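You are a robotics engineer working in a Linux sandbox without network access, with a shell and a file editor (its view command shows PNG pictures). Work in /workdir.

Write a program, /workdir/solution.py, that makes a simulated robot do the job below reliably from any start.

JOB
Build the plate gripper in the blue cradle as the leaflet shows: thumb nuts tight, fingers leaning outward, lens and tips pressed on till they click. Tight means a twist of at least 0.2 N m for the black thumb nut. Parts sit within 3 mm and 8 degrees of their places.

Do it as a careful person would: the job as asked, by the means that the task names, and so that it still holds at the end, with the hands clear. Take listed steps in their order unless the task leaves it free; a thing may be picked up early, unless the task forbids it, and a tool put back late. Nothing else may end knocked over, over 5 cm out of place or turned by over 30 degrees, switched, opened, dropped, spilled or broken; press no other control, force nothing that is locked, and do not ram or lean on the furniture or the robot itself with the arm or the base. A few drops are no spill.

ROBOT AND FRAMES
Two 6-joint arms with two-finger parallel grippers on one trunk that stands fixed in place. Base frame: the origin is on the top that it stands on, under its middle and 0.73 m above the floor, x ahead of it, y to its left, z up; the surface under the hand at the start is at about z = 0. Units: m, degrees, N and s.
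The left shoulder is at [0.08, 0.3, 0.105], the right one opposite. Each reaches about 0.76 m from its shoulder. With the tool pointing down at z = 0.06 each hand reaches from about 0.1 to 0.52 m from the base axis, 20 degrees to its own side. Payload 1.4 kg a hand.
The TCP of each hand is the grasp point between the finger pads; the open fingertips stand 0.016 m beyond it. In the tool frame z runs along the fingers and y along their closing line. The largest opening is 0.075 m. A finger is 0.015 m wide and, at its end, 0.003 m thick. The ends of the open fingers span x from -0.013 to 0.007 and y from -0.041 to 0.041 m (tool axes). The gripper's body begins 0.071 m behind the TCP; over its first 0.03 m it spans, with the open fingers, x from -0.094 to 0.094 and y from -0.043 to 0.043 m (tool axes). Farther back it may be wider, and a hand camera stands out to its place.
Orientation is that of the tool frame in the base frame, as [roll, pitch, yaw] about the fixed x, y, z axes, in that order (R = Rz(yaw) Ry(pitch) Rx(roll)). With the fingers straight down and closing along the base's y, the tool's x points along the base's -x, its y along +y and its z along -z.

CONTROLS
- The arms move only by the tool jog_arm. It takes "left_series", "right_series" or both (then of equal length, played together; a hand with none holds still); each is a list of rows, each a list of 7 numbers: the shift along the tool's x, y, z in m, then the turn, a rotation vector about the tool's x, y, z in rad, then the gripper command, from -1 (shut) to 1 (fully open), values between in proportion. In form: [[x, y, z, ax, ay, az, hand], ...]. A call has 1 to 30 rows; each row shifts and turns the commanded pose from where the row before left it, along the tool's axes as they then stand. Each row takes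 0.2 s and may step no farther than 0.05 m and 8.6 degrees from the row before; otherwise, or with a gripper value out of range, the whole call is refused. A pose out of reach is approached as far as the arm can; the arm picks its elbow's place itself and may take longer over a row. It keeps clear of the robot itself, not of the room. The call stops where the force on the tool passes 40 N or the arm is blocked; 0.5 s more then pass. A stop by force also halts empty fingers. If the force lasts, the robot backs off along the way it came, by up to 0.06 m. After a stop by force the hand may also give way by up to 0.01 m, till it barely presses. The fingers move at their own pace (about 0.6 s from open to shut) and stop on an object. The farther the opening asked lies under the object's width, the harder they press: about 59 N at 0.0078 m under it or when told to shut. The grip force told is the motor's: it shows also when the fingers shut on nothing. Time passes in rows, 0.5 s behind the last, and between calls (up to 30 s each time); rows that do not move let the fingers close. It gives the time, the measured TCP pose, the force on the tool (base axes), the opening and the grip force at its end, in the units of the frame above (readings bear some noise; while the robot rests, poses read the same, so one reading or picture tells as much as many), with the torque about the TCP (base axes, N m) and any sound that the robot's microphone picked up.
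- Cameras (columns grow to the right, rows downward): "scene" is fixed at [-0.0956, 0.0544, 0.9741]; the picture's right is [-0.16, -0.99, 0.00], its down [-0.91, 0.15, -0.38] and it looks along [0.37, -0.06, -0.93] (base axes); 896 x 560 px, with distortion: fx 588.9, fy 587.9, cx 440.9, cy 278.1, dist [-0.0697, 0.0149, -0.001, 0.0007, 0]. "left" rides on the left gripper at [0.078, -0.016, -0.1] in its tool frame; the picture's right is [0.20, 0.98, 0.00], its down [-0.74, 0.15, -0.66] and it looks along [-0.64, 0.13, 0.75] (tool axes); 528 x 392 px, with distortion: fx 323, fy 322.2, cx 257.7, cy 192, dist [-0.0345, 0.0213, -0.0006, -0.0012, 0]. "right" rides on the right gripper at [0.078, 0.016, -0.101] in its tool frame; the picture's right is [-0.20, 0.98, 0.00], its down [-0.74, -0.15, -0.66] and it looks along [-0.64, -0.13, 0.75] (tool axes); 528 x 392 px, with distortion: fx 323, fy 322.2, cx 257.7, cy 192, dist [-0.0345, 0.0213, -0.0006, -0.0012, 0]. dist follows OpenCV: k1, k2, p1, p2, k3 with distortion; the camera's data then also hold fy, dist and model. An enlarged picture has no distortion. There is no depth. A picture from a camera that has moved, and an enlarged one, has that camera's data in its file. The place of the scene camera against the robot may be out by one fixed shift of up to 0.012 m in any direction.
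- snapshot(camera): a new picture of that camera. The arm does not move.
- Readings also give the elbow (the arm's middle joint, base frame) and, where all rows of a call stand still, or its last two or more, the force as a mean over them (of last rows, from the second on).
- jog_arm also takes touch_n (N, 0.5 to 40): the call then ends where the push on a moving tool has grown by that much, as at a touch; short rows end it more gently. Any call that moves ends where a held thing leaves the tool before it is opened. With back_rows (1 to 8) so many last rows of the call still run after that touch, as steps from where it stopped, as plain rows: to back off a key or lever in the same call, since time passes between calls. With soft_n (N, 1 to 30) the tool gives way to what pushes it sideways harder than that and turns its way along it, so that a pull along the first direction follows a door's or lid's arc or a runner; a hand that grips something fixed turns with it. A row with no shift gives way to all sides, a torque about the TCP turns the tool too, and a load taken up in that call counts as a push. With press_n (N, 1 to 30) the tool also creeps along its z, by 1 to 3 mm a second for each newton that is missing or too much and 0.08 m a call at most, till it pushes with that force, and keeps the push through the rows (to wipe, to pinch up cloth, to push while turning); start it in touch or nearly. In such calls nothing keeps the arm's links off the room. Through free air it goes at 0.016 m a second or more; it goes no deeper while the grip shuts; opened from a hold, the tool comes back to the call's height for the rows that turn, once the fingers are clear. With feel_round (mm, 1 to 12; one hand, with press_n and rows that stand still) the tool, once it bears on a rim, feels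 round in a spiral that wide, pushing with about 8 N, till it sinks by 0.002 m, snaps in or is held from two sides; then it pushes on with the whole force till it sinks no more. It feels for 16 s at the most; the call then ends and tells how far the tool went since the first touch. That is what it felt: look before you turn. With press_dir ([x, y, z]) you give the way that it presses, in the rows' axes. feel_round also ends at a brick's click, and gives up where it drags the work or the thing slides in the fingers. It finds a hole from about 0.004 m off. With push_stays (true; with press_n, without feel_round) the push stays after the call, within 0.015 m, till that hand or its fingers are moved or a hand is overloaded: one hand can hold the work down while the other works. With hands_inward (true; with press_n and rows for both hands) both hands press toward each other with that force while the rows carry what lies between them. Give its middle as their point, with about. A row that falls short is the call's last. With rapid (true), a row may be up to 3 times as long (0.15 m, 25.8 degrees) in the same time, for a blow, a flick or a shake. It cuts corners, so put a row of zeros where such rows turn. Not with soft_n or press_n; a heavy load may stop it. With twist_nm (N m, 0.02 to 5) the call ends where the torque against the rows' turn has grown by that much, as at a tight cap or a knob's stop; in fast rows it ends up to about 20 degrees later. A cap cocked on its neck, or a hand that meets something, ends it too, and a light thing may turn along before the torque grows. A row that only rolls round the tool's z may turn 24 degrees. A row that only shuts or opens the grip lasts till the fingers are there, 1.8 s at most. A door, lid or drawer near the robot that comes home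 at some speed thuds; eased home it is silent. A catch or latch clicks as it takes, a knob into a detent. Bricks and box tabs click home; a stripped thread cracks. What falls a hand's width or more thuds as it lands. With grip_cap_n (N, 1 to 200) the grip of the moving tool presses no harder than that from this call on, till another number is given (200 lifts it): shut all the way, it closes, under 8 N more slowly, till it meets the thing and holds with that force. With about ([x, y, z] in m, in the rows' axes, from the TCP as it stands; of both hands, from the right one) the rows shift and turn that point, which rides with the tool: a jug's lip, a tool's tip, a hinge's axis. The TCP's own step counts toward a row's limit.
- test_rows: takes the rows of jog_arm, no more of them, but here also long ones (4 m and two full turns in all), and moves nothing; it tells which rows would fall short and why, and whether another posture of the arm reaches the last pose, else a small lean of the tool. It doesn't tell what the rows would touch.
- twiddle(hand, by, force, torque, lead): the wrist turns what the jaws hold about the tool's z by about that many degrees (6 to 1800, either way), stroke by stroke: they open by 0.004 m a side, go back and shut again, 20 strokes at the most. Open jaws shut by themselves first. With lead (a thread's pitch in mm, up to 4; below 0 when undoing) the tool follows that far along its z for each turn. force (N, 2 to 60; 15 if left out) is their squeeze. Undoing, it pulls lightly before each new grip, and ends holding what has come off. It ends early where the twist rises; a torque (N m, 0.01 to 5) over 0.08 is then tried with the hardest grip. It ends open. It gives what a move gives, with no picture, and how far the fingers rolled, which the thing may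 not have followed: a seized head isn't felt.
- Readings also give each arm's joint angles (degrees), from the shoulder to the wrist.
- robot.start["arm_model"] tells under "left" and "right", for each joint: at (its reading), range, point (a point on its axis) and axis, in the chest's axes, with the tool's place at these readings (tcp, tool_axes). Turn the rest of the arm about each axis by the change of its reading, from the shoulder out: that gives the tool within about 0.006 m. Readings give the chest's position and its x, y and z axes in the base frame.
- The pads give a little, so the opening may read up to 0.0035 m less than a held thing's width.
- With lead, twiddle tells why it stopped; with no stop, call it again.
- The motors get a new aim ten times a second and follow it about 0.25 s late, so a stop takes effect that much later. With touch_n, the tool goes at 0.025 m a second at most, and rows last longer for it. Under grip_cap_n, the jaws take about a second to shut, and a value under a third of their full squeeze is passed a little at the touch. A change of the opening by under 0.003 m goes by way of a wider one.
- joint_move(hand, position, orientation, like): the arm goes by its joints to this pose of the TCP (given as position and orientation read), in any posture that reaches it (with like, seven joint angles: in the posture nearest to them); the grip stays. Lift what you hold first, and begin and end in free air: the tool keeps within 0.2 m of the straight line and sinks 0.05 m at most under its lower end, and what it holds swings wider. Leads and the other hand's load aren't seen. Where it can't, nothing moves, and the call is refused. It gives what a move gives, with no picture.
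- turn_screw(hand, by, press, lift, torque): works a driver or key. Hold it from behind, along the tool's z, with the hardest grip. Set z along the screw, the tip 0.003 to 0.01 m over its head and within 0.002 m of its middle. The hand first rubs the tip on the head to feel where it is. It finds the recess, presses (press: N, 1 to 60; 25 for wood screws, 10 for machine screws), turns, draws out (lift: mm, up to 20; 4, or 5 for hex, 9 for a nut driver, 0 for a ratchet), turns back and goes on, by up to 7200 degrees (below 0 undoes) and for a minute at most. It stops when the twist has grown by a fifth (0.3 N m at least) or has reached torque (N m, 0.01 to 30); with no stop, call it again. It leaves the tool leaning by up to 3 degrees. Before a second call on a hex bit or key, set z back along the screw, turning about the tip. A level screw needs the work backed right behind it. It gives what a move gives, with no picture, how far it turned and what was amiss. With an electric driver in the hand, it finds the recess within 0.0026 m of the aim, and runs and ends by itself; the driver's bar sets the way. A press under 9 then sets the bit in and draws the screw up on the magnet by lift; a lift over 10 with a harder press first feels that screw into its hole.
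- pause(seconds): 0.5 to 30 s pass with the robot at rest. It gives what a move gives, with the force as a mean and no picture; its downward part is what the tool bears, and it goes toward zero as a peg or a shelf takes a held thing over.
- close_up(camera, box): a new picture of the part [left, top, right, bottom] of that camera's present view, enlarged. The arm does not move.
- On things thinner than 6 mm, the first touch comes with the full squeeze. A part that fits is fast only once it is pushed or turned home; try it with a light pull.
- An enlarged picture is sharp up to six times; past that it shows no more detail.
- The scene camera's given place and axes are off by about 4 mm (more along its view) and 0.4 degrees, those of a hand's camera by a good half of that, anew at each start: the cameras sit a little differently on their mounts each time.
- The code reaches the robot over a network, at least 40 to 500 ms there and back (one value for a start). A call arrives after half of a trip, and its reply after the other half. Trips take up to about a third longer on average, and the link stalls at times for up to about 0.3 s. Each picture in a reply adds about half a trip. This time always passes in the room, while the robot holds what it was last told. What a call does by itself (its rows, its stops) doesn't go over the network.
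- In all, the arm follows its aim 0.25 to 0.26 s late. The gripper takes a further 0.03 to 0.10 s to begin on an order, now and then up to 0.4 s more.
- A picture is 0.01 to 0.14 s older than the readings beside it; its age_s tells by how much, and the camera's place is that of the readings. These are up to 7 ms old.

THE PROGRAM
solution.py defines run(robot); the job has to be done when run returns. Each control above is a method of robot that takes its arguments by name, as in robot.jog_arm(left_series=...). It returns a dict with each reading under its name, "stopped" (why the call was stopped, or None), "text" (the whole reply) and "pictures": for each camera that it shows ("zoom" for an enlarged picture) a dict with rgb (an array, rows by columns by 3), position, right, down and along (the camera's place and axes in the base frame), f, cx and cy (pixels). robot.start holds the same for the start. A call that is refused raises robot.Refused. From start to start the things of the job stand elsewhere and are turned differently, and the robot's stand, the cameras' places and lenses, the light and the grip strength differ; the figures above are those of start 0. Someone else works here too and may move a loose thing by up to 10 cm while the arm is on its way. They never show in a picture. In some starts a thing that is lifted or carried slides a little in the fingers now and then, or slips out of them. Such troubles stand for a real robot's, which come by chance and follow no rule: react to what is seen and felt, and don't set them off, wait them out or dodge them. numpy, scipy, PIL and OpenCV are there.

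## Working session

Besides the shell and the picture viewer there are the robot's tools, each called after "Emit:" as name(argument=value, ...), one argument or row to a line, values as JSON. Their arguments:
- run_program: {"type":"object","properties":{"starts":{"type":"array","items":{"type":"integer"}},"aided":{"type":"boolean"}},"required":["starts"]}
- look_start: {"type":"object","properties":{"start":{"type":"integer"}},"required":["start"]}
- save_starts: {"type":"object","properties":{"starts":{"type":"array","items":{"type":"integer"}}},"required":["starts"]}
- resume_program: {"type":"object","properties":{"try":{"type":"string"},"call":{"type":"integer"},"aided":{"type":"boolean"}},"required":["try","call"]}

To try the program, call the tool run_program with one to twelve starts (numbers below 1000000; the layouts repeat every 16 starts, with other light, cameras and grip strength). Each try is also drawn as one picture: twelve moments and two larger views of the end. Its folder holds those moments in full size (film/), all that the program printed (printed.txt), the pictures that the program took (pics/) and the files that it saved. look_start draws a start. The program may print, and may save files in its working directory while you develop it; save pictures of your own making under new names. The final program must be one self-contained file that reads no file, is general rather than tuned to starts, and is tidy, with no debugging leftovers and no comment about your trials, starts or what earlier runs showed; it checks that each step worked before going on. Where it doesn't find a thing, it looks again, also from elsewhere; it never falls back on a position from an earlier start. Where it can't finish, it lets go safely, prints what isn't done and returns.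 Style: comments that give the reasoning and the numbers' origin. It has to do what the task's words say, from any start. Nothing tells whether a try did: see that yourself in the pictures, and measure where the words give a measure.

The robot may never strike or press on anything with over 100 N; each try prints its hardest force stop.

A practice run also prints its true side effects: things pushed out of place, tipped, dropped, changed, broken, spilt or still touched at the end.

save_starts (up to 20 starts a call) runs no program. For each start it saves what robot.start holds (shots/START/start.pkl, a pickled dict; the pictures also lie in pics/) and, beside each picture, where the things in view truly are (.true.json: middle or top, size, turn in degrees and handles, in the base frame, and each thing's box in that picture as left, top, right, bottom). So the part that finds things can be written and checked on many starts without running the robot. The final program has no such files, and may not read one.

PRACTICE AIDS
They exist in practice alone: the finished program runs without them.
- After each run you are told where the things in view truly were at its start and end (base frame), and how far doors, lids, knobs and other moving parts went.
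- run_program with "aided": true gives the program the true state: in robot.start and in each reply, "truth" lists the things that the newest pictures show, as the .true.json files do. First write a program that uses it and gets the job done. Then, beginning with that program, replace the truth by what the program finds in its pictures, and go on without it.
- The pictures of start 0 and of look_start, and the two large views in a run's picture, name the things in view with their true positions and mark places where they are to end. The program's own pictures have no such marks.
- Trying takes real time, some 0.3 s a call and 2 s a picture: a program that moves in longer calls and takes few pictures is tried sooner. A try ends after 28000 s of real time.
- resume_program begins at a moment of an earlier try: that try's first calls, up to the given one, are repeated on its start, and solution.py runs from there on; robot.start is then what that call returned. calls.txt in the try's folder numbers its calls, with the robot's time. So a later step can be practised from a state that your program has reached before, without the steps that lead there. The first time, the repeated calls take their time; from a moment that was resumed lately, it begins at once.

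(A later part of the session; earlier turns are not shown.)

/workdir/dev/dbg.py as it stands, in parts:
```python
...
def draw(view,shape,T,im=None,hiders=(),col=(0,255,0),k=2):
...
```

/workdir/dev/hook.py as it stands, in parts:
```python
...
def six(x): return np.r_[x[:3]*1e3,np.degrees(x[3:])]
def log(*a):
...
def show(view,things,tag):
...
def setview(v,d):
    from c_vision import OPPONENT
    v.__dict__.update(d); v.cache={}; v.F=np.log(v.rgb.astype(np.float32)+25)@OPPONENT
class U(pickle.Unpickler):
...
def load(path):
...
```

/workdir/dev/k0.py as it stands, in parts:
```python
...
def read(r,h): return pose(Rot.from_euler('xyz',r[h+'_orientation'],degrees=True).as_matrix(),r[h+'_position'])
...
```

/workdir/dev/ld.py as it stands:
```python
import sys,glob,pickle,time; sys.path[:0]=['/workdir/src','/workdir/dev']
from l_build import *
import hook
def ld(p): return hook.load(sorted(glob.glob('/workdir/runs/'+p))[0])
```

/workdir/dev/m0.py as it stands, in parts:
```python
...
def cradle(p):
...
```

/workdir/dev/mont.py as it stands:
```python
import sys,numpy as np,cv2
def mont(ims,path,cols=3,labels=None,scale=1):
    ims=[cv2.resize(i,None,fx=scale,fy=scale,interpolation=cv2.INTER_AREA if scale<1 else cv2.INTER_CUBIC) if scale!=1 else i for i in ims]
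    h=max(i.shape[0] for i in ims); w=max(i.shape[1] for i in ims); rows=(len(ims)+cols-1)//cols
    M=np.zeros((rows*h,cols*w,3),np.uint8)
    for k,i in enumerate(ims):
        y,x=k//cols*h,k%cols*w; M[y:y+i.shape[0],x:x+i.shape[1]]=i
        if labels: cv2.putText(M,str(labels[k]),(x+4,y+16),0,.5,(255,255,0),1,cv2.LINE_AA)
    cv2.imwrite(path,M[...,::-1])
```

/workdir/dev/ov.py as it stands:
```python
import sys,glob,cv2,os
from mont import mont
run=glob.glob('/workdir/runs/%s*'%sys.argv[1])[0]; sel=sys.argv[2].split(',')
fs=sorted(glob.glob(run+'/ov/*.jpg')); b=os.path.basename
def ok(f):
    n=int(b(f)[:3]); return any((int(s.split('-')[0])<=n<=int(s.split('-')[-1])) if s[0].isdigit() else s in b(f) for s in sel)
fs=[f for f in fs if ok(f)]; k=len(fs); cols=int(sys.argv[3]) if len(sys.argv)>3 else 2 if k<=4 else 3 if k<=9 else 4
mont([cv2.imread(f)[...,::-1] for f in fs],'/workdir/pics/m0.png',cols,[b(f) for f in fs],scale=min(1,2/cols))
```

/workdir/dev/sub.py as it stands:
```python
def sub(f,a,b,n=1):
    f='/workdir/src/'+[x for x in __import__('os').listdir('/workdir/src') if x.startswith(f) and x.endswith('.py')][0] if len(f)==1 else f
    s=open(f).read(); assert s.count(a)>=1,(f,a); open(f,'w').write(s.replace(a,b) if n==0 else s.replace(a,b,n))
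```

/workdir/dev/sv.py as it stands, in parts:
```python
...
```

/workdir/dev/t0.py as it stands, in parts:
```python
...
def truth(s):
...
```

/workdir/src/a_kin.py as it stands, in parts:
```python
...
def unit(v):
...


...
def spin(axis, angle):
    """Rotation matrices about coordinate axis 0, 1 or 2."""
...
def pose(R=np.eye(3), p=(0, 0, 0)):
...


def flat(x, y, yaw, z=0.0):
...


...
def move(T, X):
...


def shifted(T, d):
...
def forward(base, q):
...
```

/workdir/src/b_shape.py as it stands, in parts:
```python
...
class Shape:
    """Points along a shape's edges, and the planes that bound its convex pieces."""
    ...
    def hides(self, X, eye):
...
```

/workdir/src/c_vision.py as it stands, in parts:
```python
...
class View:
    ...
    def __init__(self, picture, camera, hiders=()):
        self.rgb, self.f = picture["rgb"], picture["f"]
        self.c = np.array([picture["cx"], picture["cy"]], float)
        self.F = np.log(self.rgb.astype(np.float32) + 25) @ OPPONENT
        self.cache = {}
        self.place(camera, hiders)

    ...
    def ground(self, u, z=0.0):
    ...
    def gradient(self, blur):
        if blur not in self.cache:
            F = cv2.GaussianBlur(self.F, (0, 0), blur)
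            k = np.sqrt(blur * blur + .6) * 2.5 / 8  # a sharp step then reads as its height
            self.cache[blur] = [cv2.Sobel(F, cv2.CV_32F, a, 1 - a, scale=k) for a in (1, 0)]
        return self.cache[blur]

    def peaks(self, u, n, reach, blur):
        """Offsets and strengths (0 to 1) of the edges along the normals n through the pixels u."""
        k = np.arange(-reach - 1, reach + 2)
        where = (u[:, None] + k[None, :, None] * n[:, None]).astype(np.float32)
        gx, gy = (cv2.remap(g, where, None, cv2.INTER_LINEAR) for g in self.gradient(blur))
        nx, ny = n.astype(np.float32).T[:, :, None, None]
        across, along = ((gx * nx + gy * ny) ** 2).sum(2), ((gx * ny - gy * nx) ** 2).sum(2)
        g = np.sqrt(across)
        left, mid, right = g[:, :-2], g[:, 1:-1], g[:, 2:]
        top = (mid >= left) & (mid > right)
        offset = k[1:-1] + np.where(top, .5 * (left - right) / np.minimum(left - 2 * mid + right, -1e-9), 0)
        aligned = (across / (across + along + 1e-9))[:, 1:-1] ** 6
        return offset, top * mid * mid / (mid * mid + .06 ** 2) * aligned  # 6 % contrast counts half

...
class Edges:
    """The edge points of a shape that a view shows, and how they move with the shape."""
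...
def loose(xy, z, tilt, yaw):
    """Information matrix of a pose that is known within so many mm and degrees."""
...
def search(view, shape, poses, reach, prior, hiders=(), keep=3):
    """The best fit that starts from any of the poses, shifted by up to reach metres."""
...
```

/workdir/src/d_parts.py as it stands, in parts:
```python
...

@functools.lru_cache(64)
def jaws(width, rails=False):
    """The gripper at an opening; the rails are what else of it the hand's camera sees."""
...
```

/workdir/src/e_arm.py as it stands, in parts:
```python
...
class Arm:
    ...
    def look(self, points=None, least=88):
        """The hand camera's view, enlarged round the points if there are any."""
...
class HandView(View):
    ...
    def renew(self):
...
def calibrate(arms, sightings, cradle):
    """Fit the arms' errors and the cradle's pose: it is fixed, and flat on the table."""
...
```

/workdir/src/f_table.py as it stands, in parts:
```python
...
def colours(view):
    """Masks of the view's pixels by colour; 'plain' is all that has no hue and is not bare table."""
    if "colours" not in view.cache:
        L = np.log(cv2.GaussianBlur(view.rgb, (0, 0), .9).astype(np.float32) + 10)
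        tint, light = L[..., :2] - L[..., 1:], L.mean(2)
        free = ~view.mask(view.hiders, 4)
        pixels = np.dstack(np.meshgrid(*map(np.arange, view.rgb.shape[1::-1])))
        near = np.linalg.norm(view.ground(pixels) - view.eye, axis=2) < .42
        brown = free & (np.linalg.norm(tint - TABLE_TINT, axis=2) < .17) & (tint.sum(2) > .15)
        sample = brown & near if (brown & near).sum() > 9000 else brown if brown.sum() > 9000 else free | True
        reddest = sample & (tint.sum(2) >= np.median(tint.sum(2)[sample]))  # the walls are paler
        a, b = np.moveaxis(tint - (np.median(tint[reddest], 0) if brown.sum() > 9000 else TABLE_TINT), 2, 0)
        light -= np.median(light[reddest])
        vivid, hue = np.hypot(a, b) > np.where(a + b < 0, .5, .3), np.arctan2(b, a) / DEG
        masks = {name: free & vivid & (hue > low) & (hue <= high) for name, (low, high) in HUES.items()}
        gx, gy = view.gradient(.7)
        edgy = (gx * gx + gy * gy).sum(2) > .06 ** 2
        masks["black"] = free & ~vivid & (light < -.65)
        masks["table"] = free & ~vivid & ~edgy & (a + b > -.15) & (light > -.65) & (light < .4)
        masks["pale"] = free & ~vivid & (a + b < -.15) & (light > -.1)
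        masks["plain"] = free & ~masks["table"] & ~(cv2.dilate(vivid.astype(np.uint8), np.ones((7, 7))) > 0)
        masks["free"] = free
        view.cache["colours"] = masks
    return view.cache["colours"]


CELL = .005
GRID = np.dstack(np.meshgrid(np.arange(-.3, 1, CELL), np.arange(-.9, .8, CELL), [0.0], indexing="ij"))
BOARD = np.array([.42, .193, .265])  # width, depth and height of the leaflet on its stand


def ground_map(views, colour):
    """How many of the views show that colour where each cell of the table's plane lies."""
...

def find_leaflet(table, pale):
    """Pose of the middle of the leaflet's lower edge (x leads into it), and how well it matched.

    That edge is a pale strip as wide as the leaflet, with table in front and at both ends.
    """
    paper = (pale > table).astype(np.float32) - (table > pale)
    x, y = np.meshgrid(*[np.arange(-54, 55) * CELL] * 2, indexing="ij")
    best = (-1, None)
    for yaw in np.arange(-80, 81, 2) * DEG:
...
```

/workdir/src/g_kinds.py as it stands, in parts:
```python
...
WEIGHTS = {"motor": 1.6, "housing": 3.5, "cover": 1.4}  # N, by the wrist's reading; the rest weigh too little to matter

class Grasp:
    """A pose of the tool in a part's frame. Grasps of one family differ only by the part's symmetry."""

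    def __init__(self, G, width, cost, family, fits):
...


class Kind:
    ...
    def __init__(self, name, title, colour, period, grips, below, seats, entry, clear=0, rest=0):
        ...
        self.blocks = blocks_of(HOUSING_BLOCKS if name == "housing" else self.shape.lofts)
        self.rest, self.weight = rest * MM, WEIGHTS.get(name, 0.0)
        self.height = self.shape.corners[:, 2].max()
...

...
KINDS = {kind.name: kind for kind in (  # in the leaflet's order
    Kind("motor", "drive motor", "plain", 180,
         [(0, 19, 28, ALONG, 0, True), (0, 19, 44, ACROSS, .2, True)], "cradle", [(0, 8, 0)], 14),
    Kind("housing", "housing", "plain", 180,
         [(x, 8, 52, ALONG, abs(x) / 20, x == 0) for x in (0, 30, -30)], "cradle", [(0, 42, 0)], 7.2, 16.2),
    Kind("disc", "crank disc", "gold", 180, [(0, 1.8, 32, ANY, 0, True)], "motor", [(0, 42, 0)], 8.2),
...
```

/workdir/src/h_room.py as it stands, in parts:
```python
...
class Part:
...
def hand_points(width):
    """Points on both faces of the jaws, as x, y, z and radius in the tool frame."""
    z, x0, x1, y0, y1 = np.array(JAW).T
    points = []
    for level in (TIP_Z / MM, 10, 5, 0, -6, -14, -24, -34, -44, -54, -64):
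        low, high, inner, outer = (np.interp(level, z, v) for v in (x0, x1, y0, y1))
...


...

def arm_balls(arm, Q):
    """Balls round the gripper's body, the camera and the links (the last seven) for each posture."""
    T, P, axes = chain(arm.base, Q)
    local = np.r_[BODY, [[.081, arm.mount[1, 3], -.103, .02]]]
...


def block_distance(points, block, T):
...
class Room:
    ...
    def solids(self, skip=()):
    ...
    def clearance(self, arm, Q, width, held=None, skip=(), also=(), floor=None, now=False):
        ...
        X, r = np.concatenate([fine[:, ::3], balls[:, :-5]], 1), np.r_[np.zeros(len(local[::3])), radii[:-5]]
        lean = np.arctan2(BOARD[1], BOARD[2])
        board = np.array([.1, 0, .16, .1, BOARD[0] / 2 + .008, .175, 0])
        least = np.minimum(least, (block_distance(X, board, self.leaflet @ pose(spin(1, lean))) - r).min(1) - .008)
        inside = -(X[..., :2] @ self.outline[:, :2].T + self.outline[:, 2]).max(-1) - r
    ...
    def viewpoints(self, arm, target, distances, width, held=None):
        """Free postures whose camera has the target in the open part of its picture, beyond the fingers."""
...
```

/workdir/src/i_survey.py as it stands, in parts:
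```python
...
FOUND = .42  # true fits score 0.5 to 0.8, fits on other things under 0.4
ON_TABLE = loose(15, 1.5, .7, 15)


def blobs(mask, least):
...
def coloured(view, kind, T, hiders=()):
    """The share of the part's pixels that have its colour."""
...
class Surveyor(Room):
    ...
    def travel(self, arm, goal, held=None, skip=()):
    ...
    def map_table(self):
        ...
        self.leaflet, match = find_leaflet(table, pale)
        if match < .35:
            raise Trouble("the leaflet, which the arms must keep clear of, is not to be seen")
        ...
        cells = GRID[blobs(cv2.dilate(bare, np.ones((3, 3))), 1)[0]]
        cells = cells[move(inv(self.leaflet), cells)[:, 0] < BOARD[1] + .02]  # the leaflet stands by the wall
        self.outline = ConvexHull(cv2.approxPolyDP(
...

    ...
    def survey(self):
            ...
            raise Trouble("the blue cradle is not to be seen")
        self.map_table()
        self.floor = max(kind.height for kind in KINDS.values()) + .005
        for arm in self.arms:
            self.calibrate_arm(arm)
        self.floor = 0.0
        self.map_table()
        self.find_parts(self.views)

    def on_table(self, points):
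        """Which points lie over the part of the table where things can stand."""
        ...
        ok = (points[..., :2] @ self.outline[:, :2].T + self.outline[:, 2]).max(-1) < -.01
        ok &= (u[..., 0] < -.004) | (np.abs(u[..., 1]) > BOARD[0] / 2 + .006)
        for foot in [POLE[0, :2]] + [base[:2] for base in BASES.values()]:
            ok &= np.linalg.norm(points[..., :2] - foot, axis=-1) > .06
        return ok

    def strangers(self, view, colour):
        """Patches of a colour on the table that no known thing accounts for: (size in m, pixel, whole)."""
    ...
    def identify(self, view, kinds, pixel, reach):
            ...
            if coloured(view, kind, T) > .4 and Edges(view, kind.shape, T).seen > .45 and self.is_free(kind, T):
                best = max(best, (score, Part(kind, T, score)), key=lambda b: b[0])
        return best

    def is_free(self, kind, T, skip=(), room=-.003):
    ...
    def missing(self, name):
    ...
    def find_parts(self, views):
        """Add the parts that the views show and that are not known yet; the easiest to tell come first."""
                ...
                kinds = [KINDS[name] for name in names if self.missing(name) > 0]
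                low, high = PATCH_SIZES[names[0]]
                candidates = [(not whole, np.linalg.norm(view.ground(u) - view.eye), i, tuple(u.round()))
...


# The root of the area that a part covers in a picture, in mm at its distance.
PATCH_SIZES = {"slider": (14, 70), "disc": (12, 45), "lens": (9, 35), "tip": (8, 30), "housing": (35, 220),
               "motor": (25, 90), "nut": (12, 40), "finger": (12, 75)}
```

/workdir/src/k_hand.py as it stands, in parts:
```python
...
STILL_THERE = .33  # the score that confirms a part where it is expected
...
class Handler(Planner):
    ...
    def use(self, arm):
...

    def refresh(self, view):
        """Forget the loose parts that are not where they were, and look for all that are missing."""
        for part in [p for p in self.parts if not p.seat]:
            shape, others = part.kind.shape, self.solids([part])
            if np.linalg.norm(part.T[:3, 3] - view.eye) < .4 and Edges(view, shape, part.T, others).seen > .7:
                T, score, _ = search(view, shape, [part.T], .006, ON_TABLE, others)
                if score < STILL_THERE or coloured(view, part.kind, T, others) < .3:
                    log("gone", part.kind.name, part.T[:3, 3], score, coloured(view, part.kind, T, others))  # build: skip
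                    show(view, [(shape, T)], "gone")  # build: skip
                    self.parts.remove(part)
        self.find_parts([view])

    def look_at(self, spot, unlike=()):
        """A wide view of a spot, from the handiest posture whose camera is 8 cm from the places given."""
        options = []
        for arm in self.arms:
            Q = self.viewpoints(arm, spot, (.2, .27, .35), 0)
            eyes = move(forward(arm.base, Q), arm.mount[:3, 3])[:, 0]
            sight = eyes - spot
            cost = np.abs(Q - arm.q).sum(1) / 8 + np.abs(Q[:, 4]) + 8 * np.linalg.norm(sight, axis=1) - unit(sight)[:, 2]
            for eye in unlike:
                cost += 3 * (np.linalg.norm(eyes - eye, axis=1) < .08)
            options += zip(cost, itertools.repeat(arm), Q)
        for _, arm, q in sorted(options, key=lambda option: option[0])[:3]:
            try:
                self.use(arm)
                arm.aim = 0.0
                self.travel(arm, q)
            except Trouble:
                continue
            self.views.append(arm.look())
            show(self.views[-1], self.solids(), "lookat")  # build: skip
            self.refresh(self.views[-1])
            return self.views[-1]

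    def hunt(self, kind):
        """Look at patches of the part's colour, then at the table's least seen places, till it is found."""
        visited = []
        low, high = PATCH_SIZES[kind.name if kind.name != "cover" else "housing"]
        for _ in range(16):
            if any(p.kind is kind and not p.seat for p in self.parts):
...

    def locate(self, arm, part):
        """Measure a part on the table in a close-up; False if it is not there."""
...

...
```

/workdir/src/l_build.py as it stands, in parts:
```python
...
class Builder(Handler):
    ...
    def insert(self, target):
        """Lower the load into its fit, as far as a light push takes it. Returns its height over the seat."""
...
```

View /workdir/pics/m0.png

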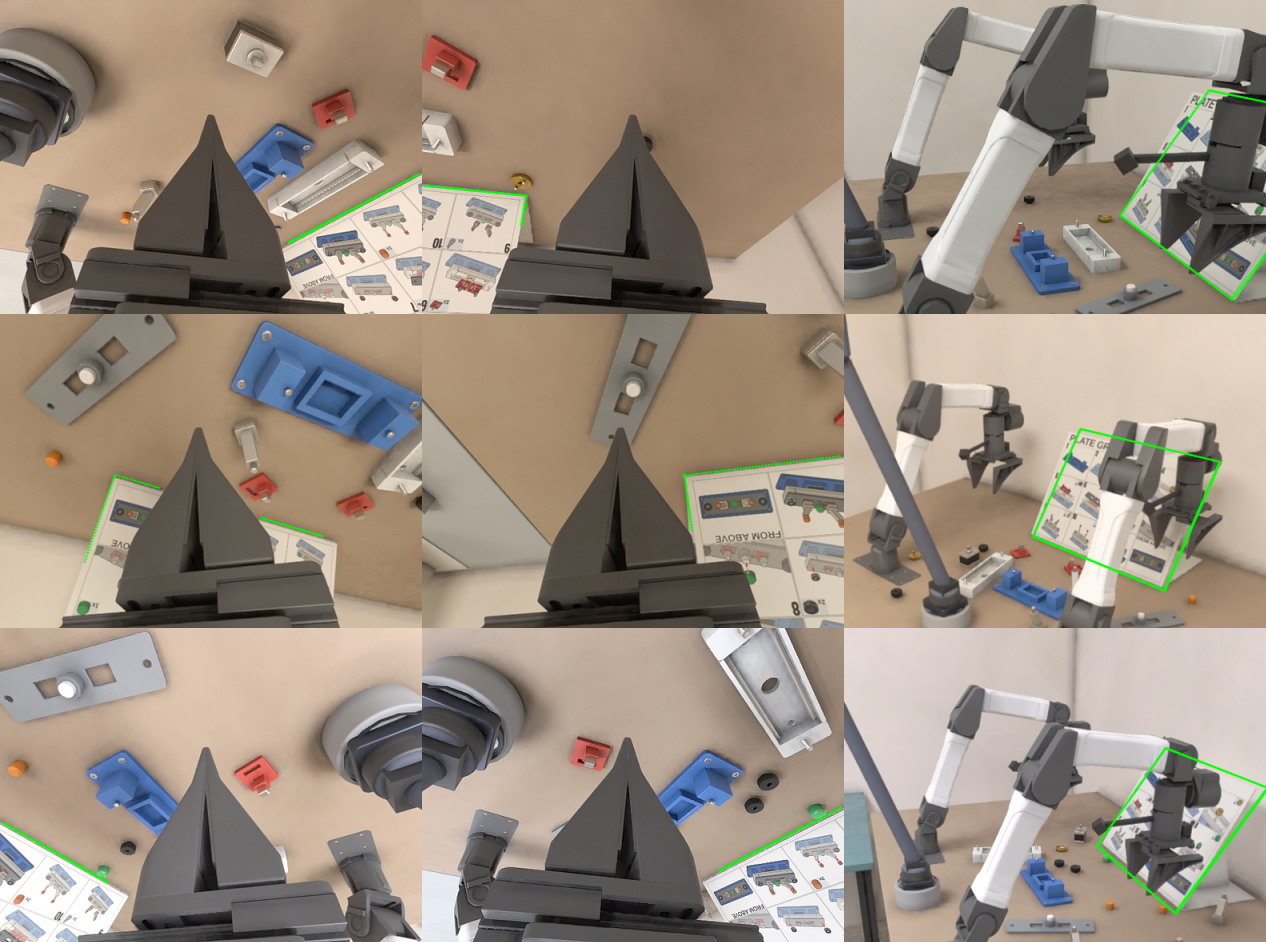

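```bash
cd /workdir; python - <<'E'
import sys; sys.path.insert(0,'dev')
from sub import sub
# --- leaflet
s=open('src/f_table.py').read()
a=s.index('def find_leaflet')
s=s[:a]+'''def find_leaflet(views, table, pale):
    """Pose of the middle of the leaflet's lower edge (x leads into it), and how well it matched.

    Its stand leaves a gap of its own size in the bare table: pale at the front, with table before and beside it.
    """
    bare, paper = (table > pale / 2).astype(np.float32), (pale > table).astype(np.float32)
    x, y = np.meshgrid(*[np.arange(-54, 55) * CELL] * 2, indexing="ij")

    def mean(cells, area):
        return cv2.filter2D(cells, -1, (area / area.sum()).astype(np.float32), borderType=cv2.BORDER_CONSTANT)

    best = (-1, None)
    for yaw in np.arange(-80, 81, 2) * DEG:
        u, v = x * np.cos(yaw) + y * np.sin(yaw), np.abs(y * np.cos(yaw) - x * np.sin(yaw)) - BOARD_WIDTH / 2
        front, beside = (v < 0) & (u < 0) & (u > -.02), (v > 0) & (v < .03) & (u > 0) & (u < .06)
        score = (mean(bare, front) + mean(bare, beside) + mean(paper - bare, (v < 0) & (u > 0) & (u < .02))) / 3
        score -= mean(bare, (v < 0) & (u > 0) & (u < .12))
        i = np.unravel_index(score.argmax(), score.shape)
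        best = max(best, (score[i], flat(*GRID[i][:2], yaw)), key=lambda b: b[0])
    T = fit(views, BOARD, best[1] @ BOARD_LEAN, loose(8, .5, .3, 2), (8, 5, 3, 2, 1.5))[0] @ inv(BOARD_LEAN)
    return level(T), best[0]
'''
s=s.replace('''BOARD = np.array([.42, .193, .265])  # width, depth and height of the leaflet on its stand
''','''BOARD_WIDTH, STAND_DEPTH, BOARD_LEAN = .42, .193, pose(spin(1, 30 * DEG))  # the leaflet is an A3 sheet on a stand
BOARD = Shape([box(2, 4, 420, 0, 300)], 5)
''')
open('src/f_table.py','w').write(s)
sub('h','''        lean = np.arctan2(BOARD[1], BOARD[2])
        board = np.array([.1, 0, .16, .1, BOARD[0] / 2 + .008, .175, 0])
        least = np.minimum(least, (block_distance(X, board, self.leaflet @ pose(spin(1, lean))) - r).min(1) - .008)''','''        board = np.array([.1, 0, .11, .1, BOARD_WIDTH / 2, .2, 0])
        least = np.minimum(least, (block_distance(X, board, self.leaflet @ BOARD_LEAN) - r).min(1) - .006)''')
sub('i','find_leaflet(table, pale)','find_leaflet(self.views, table, pale)')
sub('i','if match < .35:','if match < .5:')
sub('i','BOARD[1] + .02','STAND_DEPTH + .02')
sub('i','''BOARD[0] / 2 + .006)
        for foot in [POLE[0, :2]] + [base[:2] for base in BASES.values()]:
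            ok &= np.linalg.norm(points[..., :2] - foot, axis=-1) > .06
        return ok''','''BOARD_WIDTH / 2 + .004)
        for base in BASES.values():
            ok &= (np.abs(points - base)[..., :2] > BASE_PLATE).any(-1)
        return ok & (np.linalg.norm(points[..., :2] - POLE[0, :2], axis=-1) > .06)''')
sub('h','''

def arm_balls''','''BASE_PLATE = np.array([.042, .105])  # half the size of the plate under each arm


def arm_balls''')
# --- jaws
sub('h','''    z, x0, x1, y0, y1 = np.array(JAW).T
    points = []
    for level in (TIP_Z / MM, 10, 5, 0, -6, -14, -24, -34, -44, -54, -64):''','''    z, x0, x1, y0, y1 = np.array(JAW_ROOM).T
    points = []
    for level in (TIP_Z / MM, 10, 5, 0, -6, -14, -23, -32, -41, -50, -60):''')
sub('h','''@functools.lru_cache(64)
def hand_points''','''# The jaw's foot is a long beam that the hand's camera does not see; the room it takes is read off side views.
JAW_ROOM = [(-68, -97, 7, 3, 31), (-50, -97, 7, 3, 27), (-41, -64, 7, 2.4, 20)] + JAW[2:]


@functools.lru_cache(64)
def hand_points''')
E
cd dev; cat > lf.py <<'E'
from sv import *
from t0 import truth
for f in sorted(glob.glob('/workdir/runs/*/s*survey.pkl')):
    s=int(f.split('start')[1].split('/')[0])%16
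    job=hook.load(f); job.views=job.views[:10]; lf=[t for t in truth(s) if t['name']=='leaflet'][0]
    L=flat(*lf['centre'][:2],(lf['yaw']+90)*DEG)@pose(p=[-.0965,0,0]); out=[]
    E=[a.errors for a in job.arms]
    for cal in (0,1):
        for a,e in zip(job.arms,E): a.errors=e
        if not cal:
            for a in job.arms: a.errors=Arm.PRIOR.copy()
            calibrate(job.arms,[x for x in job.sightings if abs(x.read[1]+15*DEG)<4*DEG and abs(x.read[2]-108*DEG)<4*DEG],job.cradle)
        t,p=(ground_map([v.renew() for v in job.views],c) for c in('table','pale'))
        T,m=find_leaflet(job.views,t,p); out+=[six(gap(L,T))[[0,1,5]].round(1),round(float(m),2)]
    print(f.split('/')[3],*out)
E
python lf.py
```

```text
012_start0 [ 7.1 -2.8  0.1] 0.57 [ 8.3 -3.4  0.4] 0.59
029_start1 [ 4.8 -4.5  1.8] 0.64 [ 7.6 -0.7  1.5] 0.64
029_start2 [ 9.8 -4.1 -1.3] 0.68 [11.1 -1.5 -0.6] 0.67
029_start4 [2.9 3.1 1.8] 0.79 [ 2.4 -0.9  0.4] 0.79
029_start5 [ 6.1 -6.3 -1.1] 0.65 [ 3.  -3.5  0.2] 0.63
029_start6 [12.6  0.6  0.8] 0.69 [ 9.1 -2.7  0.7] 0.68
029_start7 [ 7.2 -1.8  0.3] 0.57 [ 4.4 -1.3 -0.8] 0.58
```

```bash
cd /workdir/dev; python - <<'E'
from sv import *
from t0 import truth
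ims=[]
for f in sorted(glob.glob('/workdir/runs/*/s*survey.pkl')):
    s=int(f.split('start')[1].split('/')[0])%16
    job=hook.load(f); job.views=job.views[:10]; lf=[t for t in truth(s) if t['name']=='leaflet'][0]
    L=flat(*lf['centre'][:2],(lf['yaw']+90)*DEG)@pose(p=[-.0965,0,0]); out=[]
    for v in job.views: v.renew()
    for dx in (-.012,-.006,0,.006,.012):
        T,sc,_=fit(job.views,BOARD,shifted(L,dx*EX)@BOARD_LEAN,loose(8,.5,.3,2),(5,3,2,1.5)); out+=[six(gap(L,T@inv(BOARD_LEAN)))[[0,5]].round(1),round(float(sc),2)]
    print(f.split('/')[3],*out)
    if len(ims)<6:
      for v in job.views:
        e=Edges(v,BOARD,L@BOARD_LEAN)
        if e.seen>.08:
            u=e.u[len(e.u)//2].astype(int).clip(40,[488,353]); ims.append(draw(v,BOARD,L@BOARD_LEAN,k=4)[4*u[1]-160:4*u[1]+160,4*u[0]-160:4*u[0]+160])
mont(ims[:8],'/workdir/pics/m0.png',4,None,1)
E
```

```text
012_start0 [7.6 0.2] 0.72 [8.  0.2] 0.73 [8.2 0.2] 0.73 [8.5 0.2] 0.73 [8.7 0.2] 0.73
029_start1 [7.6 1.4] 0.71 [7.6 1.4] 0.71 [7.4 1.2] 0.73 [7.5 1.2] 0.73 [7.7 1.2] 0.73
029_start2 [10.9 -0.7] 0.73 [11.2 -0.6] 0.74 [11.5 -0.5] 0.74 [11.7 -0.4] 0.75 [11.9 -0.3] 0.75
029_start4 [2.3 0.3] 0.54 [2.5 0.3] 0.54 [2.6 0.3] 0.54 [2.7 0.3] 0.53 [2.8 0.3] 0.53
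029_start5 [3.  0.2] 0.66 [3.  0.2] 0.67 [3.1 0.2] 0.66 [3.3 0.2] 0.66 [3.4 0.2] 0.66
029_start6 [8.8 0.2] 0.76 [9.3 0.7] 0.75 [9.2 0.5] 0.76 [9.5 0.8] 0.74 [9.6 0.6] 0.75
029_start7 [ 4.4 -0.8] 0.65 [ 4.5 -0.8] 0.65 [ 4.7 -0.8] 0.65 [ 4.9 -0.9] 0.65 [ 5.1 -1. ] 0.65
```

View /workdir/pics/m0.png

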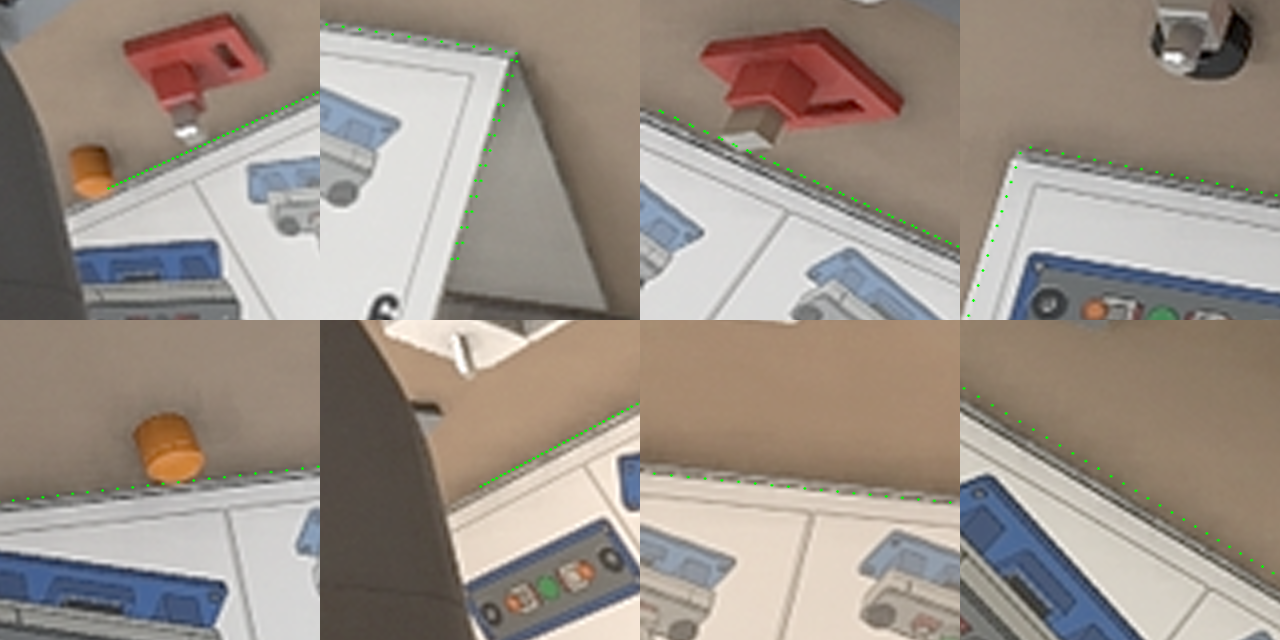

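```bash
cd /workdir; python - <<'E'
import sys; sys.path.insert(0,'dev')
from sub import sub
sub('f','BOARD = Shape([box(2, 4, 420, 0, 300)], 5)','BOARD = Shape([box(.5, 1, 420, 4, 300)], 5)  # its white face')
# --- memory: pictures that are kept drop what was worked out from them
sub('c','''        self.F = np.log(self.rgb.astype(np.float32) + 25) @ OPPONENT
        self.cache = {}''','''        self.cache = {}''')
sub('c','''            F = cv2.GaussianBlur(self.F, (0, 0), blur)
''','''            F = cv2.GaussianBlur(np.log(self.rgb.astype(np.float32) + 25) @ OPPONENT, (0, 0), blur)
''')
sub('c','''    def peaks(self''','''    def forget(self):
        """Free the memory of all but the masks."""
        self.cache = {key: value for key, value in self.cache.items() if key in ("colours", "room")}

    def peaks(self''')
sub('f','''        view.cache["colours"] = masks
''','''        view.cache["colours"] = masks
        view.forget()
''')
sub('i','''                best = max(best, (score, Part(kind, T, score)), key=lambda b: b[0])
        return best''','''                best = max(best, (score, Part(kind, T, score)), key=lambda b: b[0])
        view.forget()
        return best''')
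sub('i','''        self.floor = max(kind.height for kind in KINDS.values()) + .005
''','''        self.floor = TALLEST
''')
sub('i','''        self.floor = 0.0
        self.map_table()
''','''        self.map_table()
''')
sub('i','''ON_TABLE = loose(15, 1.5, .7, 15)
''','''ON_TABLE = loose(15, 1.5, .7, 15)
TALLEST = max(kind.height for kind in KINDS.values())
''')
h=open('dev/hook.py').read()
h=h.replace("; v.F=np.log(v.rgb.astype(np.float32)+25)@OPPONENT","")
open('dev/hook.py','w').write(h)

s=open('src/k_hand.py').read()
a=s.index('    def refresh(self, view):'); b=s.index('    def locate(')
s=s[:a]+'''    def refresh(self, view):
        """Forget the loose parts that are not where they were, and look for all that are missing."""
        for part in [p for p in self.parts if not p.seat]:
            shape, others, distance = part.kind.shape, self.solids([part]), np.linalg.norm(part.T[:3, 3] - view.eye)
            if distance < .4 and Edges(view, shape, part.T, others).seen > .7:
                T, score, _ = search(view, shape, [part.T], .015, ON_TABLE, others)
                if score < STILL_THERE or coloured(view, part.kind, T, others) < .3:
                    log("gone", part.kind.name, part.T[:3, 3], score, coloured(view, part.kind, T, others))  # build: skip
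                    show(view, [(shape, T)], "gone")  # build: skip
                    self.parts.remove(part)
                elif score > FOUND and distance < .28:
                    part.T = T
        self.find_parts([view])
        view.forget()

    def look_at(self, spot):
        """Take a wide view and a close-up of a spot, from the handiest posture that has not been used yet."""
        options = []
        for arm in self.arms:
            Q = self.viewpoints(arm, spot, (.2, .27, .35, .45), 0)
            eyes = (forward(arm.base, Q) @ arm.mount)[:, :3, 3]
            sight = eyes - spot
            cost = np.abs(Q - arm.q).sum(1) / 8 + np.abs(Q[:, 4]) + 8 * np.linalg.norm(sight, axis=1) - unit(sight)[:, 2]
            for view in self.views:
                cost += 2 * (np.linalg.norm(eyes - view.eye, axis=1) < .06)
            for shape, T in self.solids():
                cost += 3 * shape.hides(move(inv(T), eyes), move(inv(T), spot + .01 * EZ))
            options += zip(cost, itertools.repeat(arm), Q)
        for _, arm, q in sorted(options, key=lambda option: option[0])[:12:3]:
            try:
                self.use(arm)
                arm.aim = 0.0
                self.travel(arm, q)
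            except Trouble:
                continue
            self.views.append(arm.look())
            self.refresh(self.views[-1])
            show(self.views[-1], self.solids(), "lookat")  # build: skip
            if self.lacking():
                self.find_parts([arm.look(spot + .06 * np.r_[np.eye(3), -np.eye(3)])])
            return

    def lacking(self):
        return [kind for kind in KINDS.values() if self.missing(kind.name) > 0]

    def hunt(self, looks, spots=()):
        """Look for the missing parts: at the spots given, at patches of their colour, then at what was seen least.

        Till all are found, any place may hold the tallest of them, and the hands keep above that.
        """
        visited = []
        for _ in range(looks):
            if not self.lacking():
                break
            self.floor = max(kind.height for kind in self.lacking())
            patches = [(not whole, view.ground(u, kind.height / 2)) for view in self.views[::-1] for kind in self.lacking()
                       for size, u, whole in self.strangers(view, kind.colour) if kind.patch[0] < size / MM < kind.patch[1]]
            spots = list(spots) + [spot for _, spot in sorted(patches, key=lambda patch: patch[0])]
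            spots = [s for s in spots if all(np.linalg.norm(s - v) > .04 for v in visited)]
            unseen = (ground_map(self.views, "table") == 0) & self.on_table(GRID)
            unseen &= np.linalg.norm(GRID - self.cradle[:3, 3], axis=2) < .55
            for v in visited:
                unseen &= np.linalg.norm(GRID - v, axis=2) > .07
            unseen = cv2.GaussianBlur(unseen.astype(np.float32), (0, 0), .03 / CELL)
            visited.append(spots[0] if spots else GRID[np.unravel_index(unseen.argmax(), unseen.shape)])
            log("hunt", [k.name for k in self.lacking()], visited[-1], len(spots))  # build: skip
            self.look_at(visited[-1])
            spots = ()
        self.floor = 0.0

'''+s[b:]
open('src/k_hand.py','w').write(s)
s=open('src/i_survey.py').read()
a=s.index('\n\n# The root of the area'); s=s[:a]
s=s.replace('PATCH_SIZES[names[0]]','KINDS[names[0]].patch')
open('src/i_survey.py','w').write(s)
sub('g','''

class Grasp:''','''# The root of the area that a part covers in a picture, in mm at its distance: least and most.
PATCHES = {"motor": (25, 90), "housing": (35, 220), "disc": (12, 45), "slider": (14, 70), "cover": (35, 220),
           "nut": (12, 40), "lens": (9, 35), "finger": (12, 75), "tip": (8, 30)}


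class Grasp:''')
sub('g','''self.rest, self.weight = rest * MM, WEIGHTS.get(name, 0.0)''','''self.rest, self.weight, self.patch = rest * MM, WEIGHTS.get(name, 0.0), PATCHES[name]''')
E
sed -n 8,16p src/g_kinds.py
```

```text
DOWN = np.diag([-1.0, 1.0, -1.0])
TIP_Z = 14.5 * MM  # the fingertips meet the table with the TCP this high
ALONG, ACROSS, ANY = (0, 180), (90, 270), tuple(range(0, 360, 15))
TILTS = (-12, 0, 8, 16, 24, 32, 40, 48)
WEIGHTS = {"motor": 1.6, "housing": 3.5, "cover": 1.4}  # N, by the wrist's reading; the rest weigh too little to matter
# The root of the area that a part covers in a picture, in mm at its distance: least and most.
PATCHES = {"motor": (25, 90), "housing": (35, 220), "disc": (12, 45), "slider": (14, 70), "cover": (35, 220),
           "nut": (12, 40), "lens": (9, 35), "finger": (12, 75), "tip": (8, 30)}
```

```bash
cd /workdir; for s in 1 2 4 5 6; do echo == $s; grep -E " load " runs/029_start$s/log.txt | tr -d '[]' | awk '{d=sqrt($4^2+$5^2+$6^2); r=sqrt($7^2+$8^2+$9^2); if(d>1.2||r>2||$10<.7*$11) print}'; grep -E "  inspect \[" runs/029_start$s/log.txt | tr -d '[]' | awk '{printf "%s/%s(%s) ",$10,$17,$13} END{print ""}'; awk '/plan/{k=$4} /  off/{n[k]++} /dipped/{d[k]++} /coned/{c[k]++} END{for(x in n) printf "%s off%d dip%d cone%d; ",x,n[x],d[x],c[x]; print ""}' runs/029_start$s/log.txt; done; cd dev; python ov.py 029_start5 gone 3
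```

```text
== 1
0.72/0.76(-0.44) 0.73/0.74(0.12) 0.68/0.68(-0.49) 0.69/0.69(0.22) 0.75/0.76(-0.17) 0.71/0.72(-0.11) 0.54/0.56(-0.53) 
nut off5 dip2 cone2; motor off3 dip1 cone1; disc off2 dip1 cone0; cover off3 dip1 cone1; slider off5 dip4 cone2; housing off3 dip1 cone1; 
== 2
0.60/0.60(0.61) 0.73/0.74(0.16) 0.61/0.61(-0.64) 0.65/0.66(-0.24) 0.62/0.62(-0.1) 0.74/0.75(0.13) 0.51/0.54(-0.81) 
nut off4 dip3 cone1; motor off3 dip1 cone1; disc off2 dip2 cone0; cover off2 dip1 cone1; slider off5 dip2 cone1; housing off3 dip2 cone1; 
== 4
145 316 load  0.01 -0.29 -4.56 -0.97  0.09  0.13 0.68 0.67
0.68/0.68(-0.03) 0.73/0.74(0.25) 
motor off2 dip2 cone1; housing off3 dip1 cone1; 
== 5
77 201 load -0.39 -1.17 -2.2  -2.36  0.6   0.11 0.65 0.63
270 570 load -0.04  0.19 -4.68  0.46  0.22  3.02 0.60 0.68
0.65/0.64(0.25) 0.70/0.71(0.08) 0.71/0.34(0.82) 0.76/0.76(-0.03) 0.70/0.71(0.23) 0.66/0.66(0.15) 0.55/0.59(-0.95) 0.57/0.58(-0.53) 0.72/0.73(0.29) 0.63/0.63(0.52) 0.68/0.68(0.39) 0.64/0.49(-1.93) 0.67/0.68(-0.23) 
finger off4 dip2 cone1; nut off8 dip2 cone0; tip off6 dip2 cone2; motor off5 dip2 cone1; lens off2 dip1 cone1; disc off5 dip1 cone1; cover off2 dip1 cone0; slider off5 dip2 cone1; housing off2 dip1 cone0; 
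== 6
255 504 load -0.31 -0.42 -2.95  0.31  0.26 -2.75 0.65 0.63
513 1120 load  0.96 -0.71 -1.21 -0.02 -0.31 -0.82 0.70 0.73
563 1209 load -0.14 -0.92 -3.68 -2.44  0.28  0.25 0.69 0.59
0.73/0.74(-0.34) 0.72/0.73(0.05) 0.70/0.70(-0.42) 0.69/0.68(-0.45) 0.73/0.69(-0.53) 0.68/0.69(-0.39) 0.54/0.55(-0.32) 0.56/0.57(-0.85) 0.71/0.72(-0.12) 0.68/0.68(0.15) 
finger off2 dip2 cone1; nut off4 dip2 cone0; motor off3 dip2 cone0; lens off4 dip1 cone0; disc off2 dip1 cone1; cover off3 dip1 cone1; slider off14 dip11 cone5; housing off2 dip2 cone1; 
```

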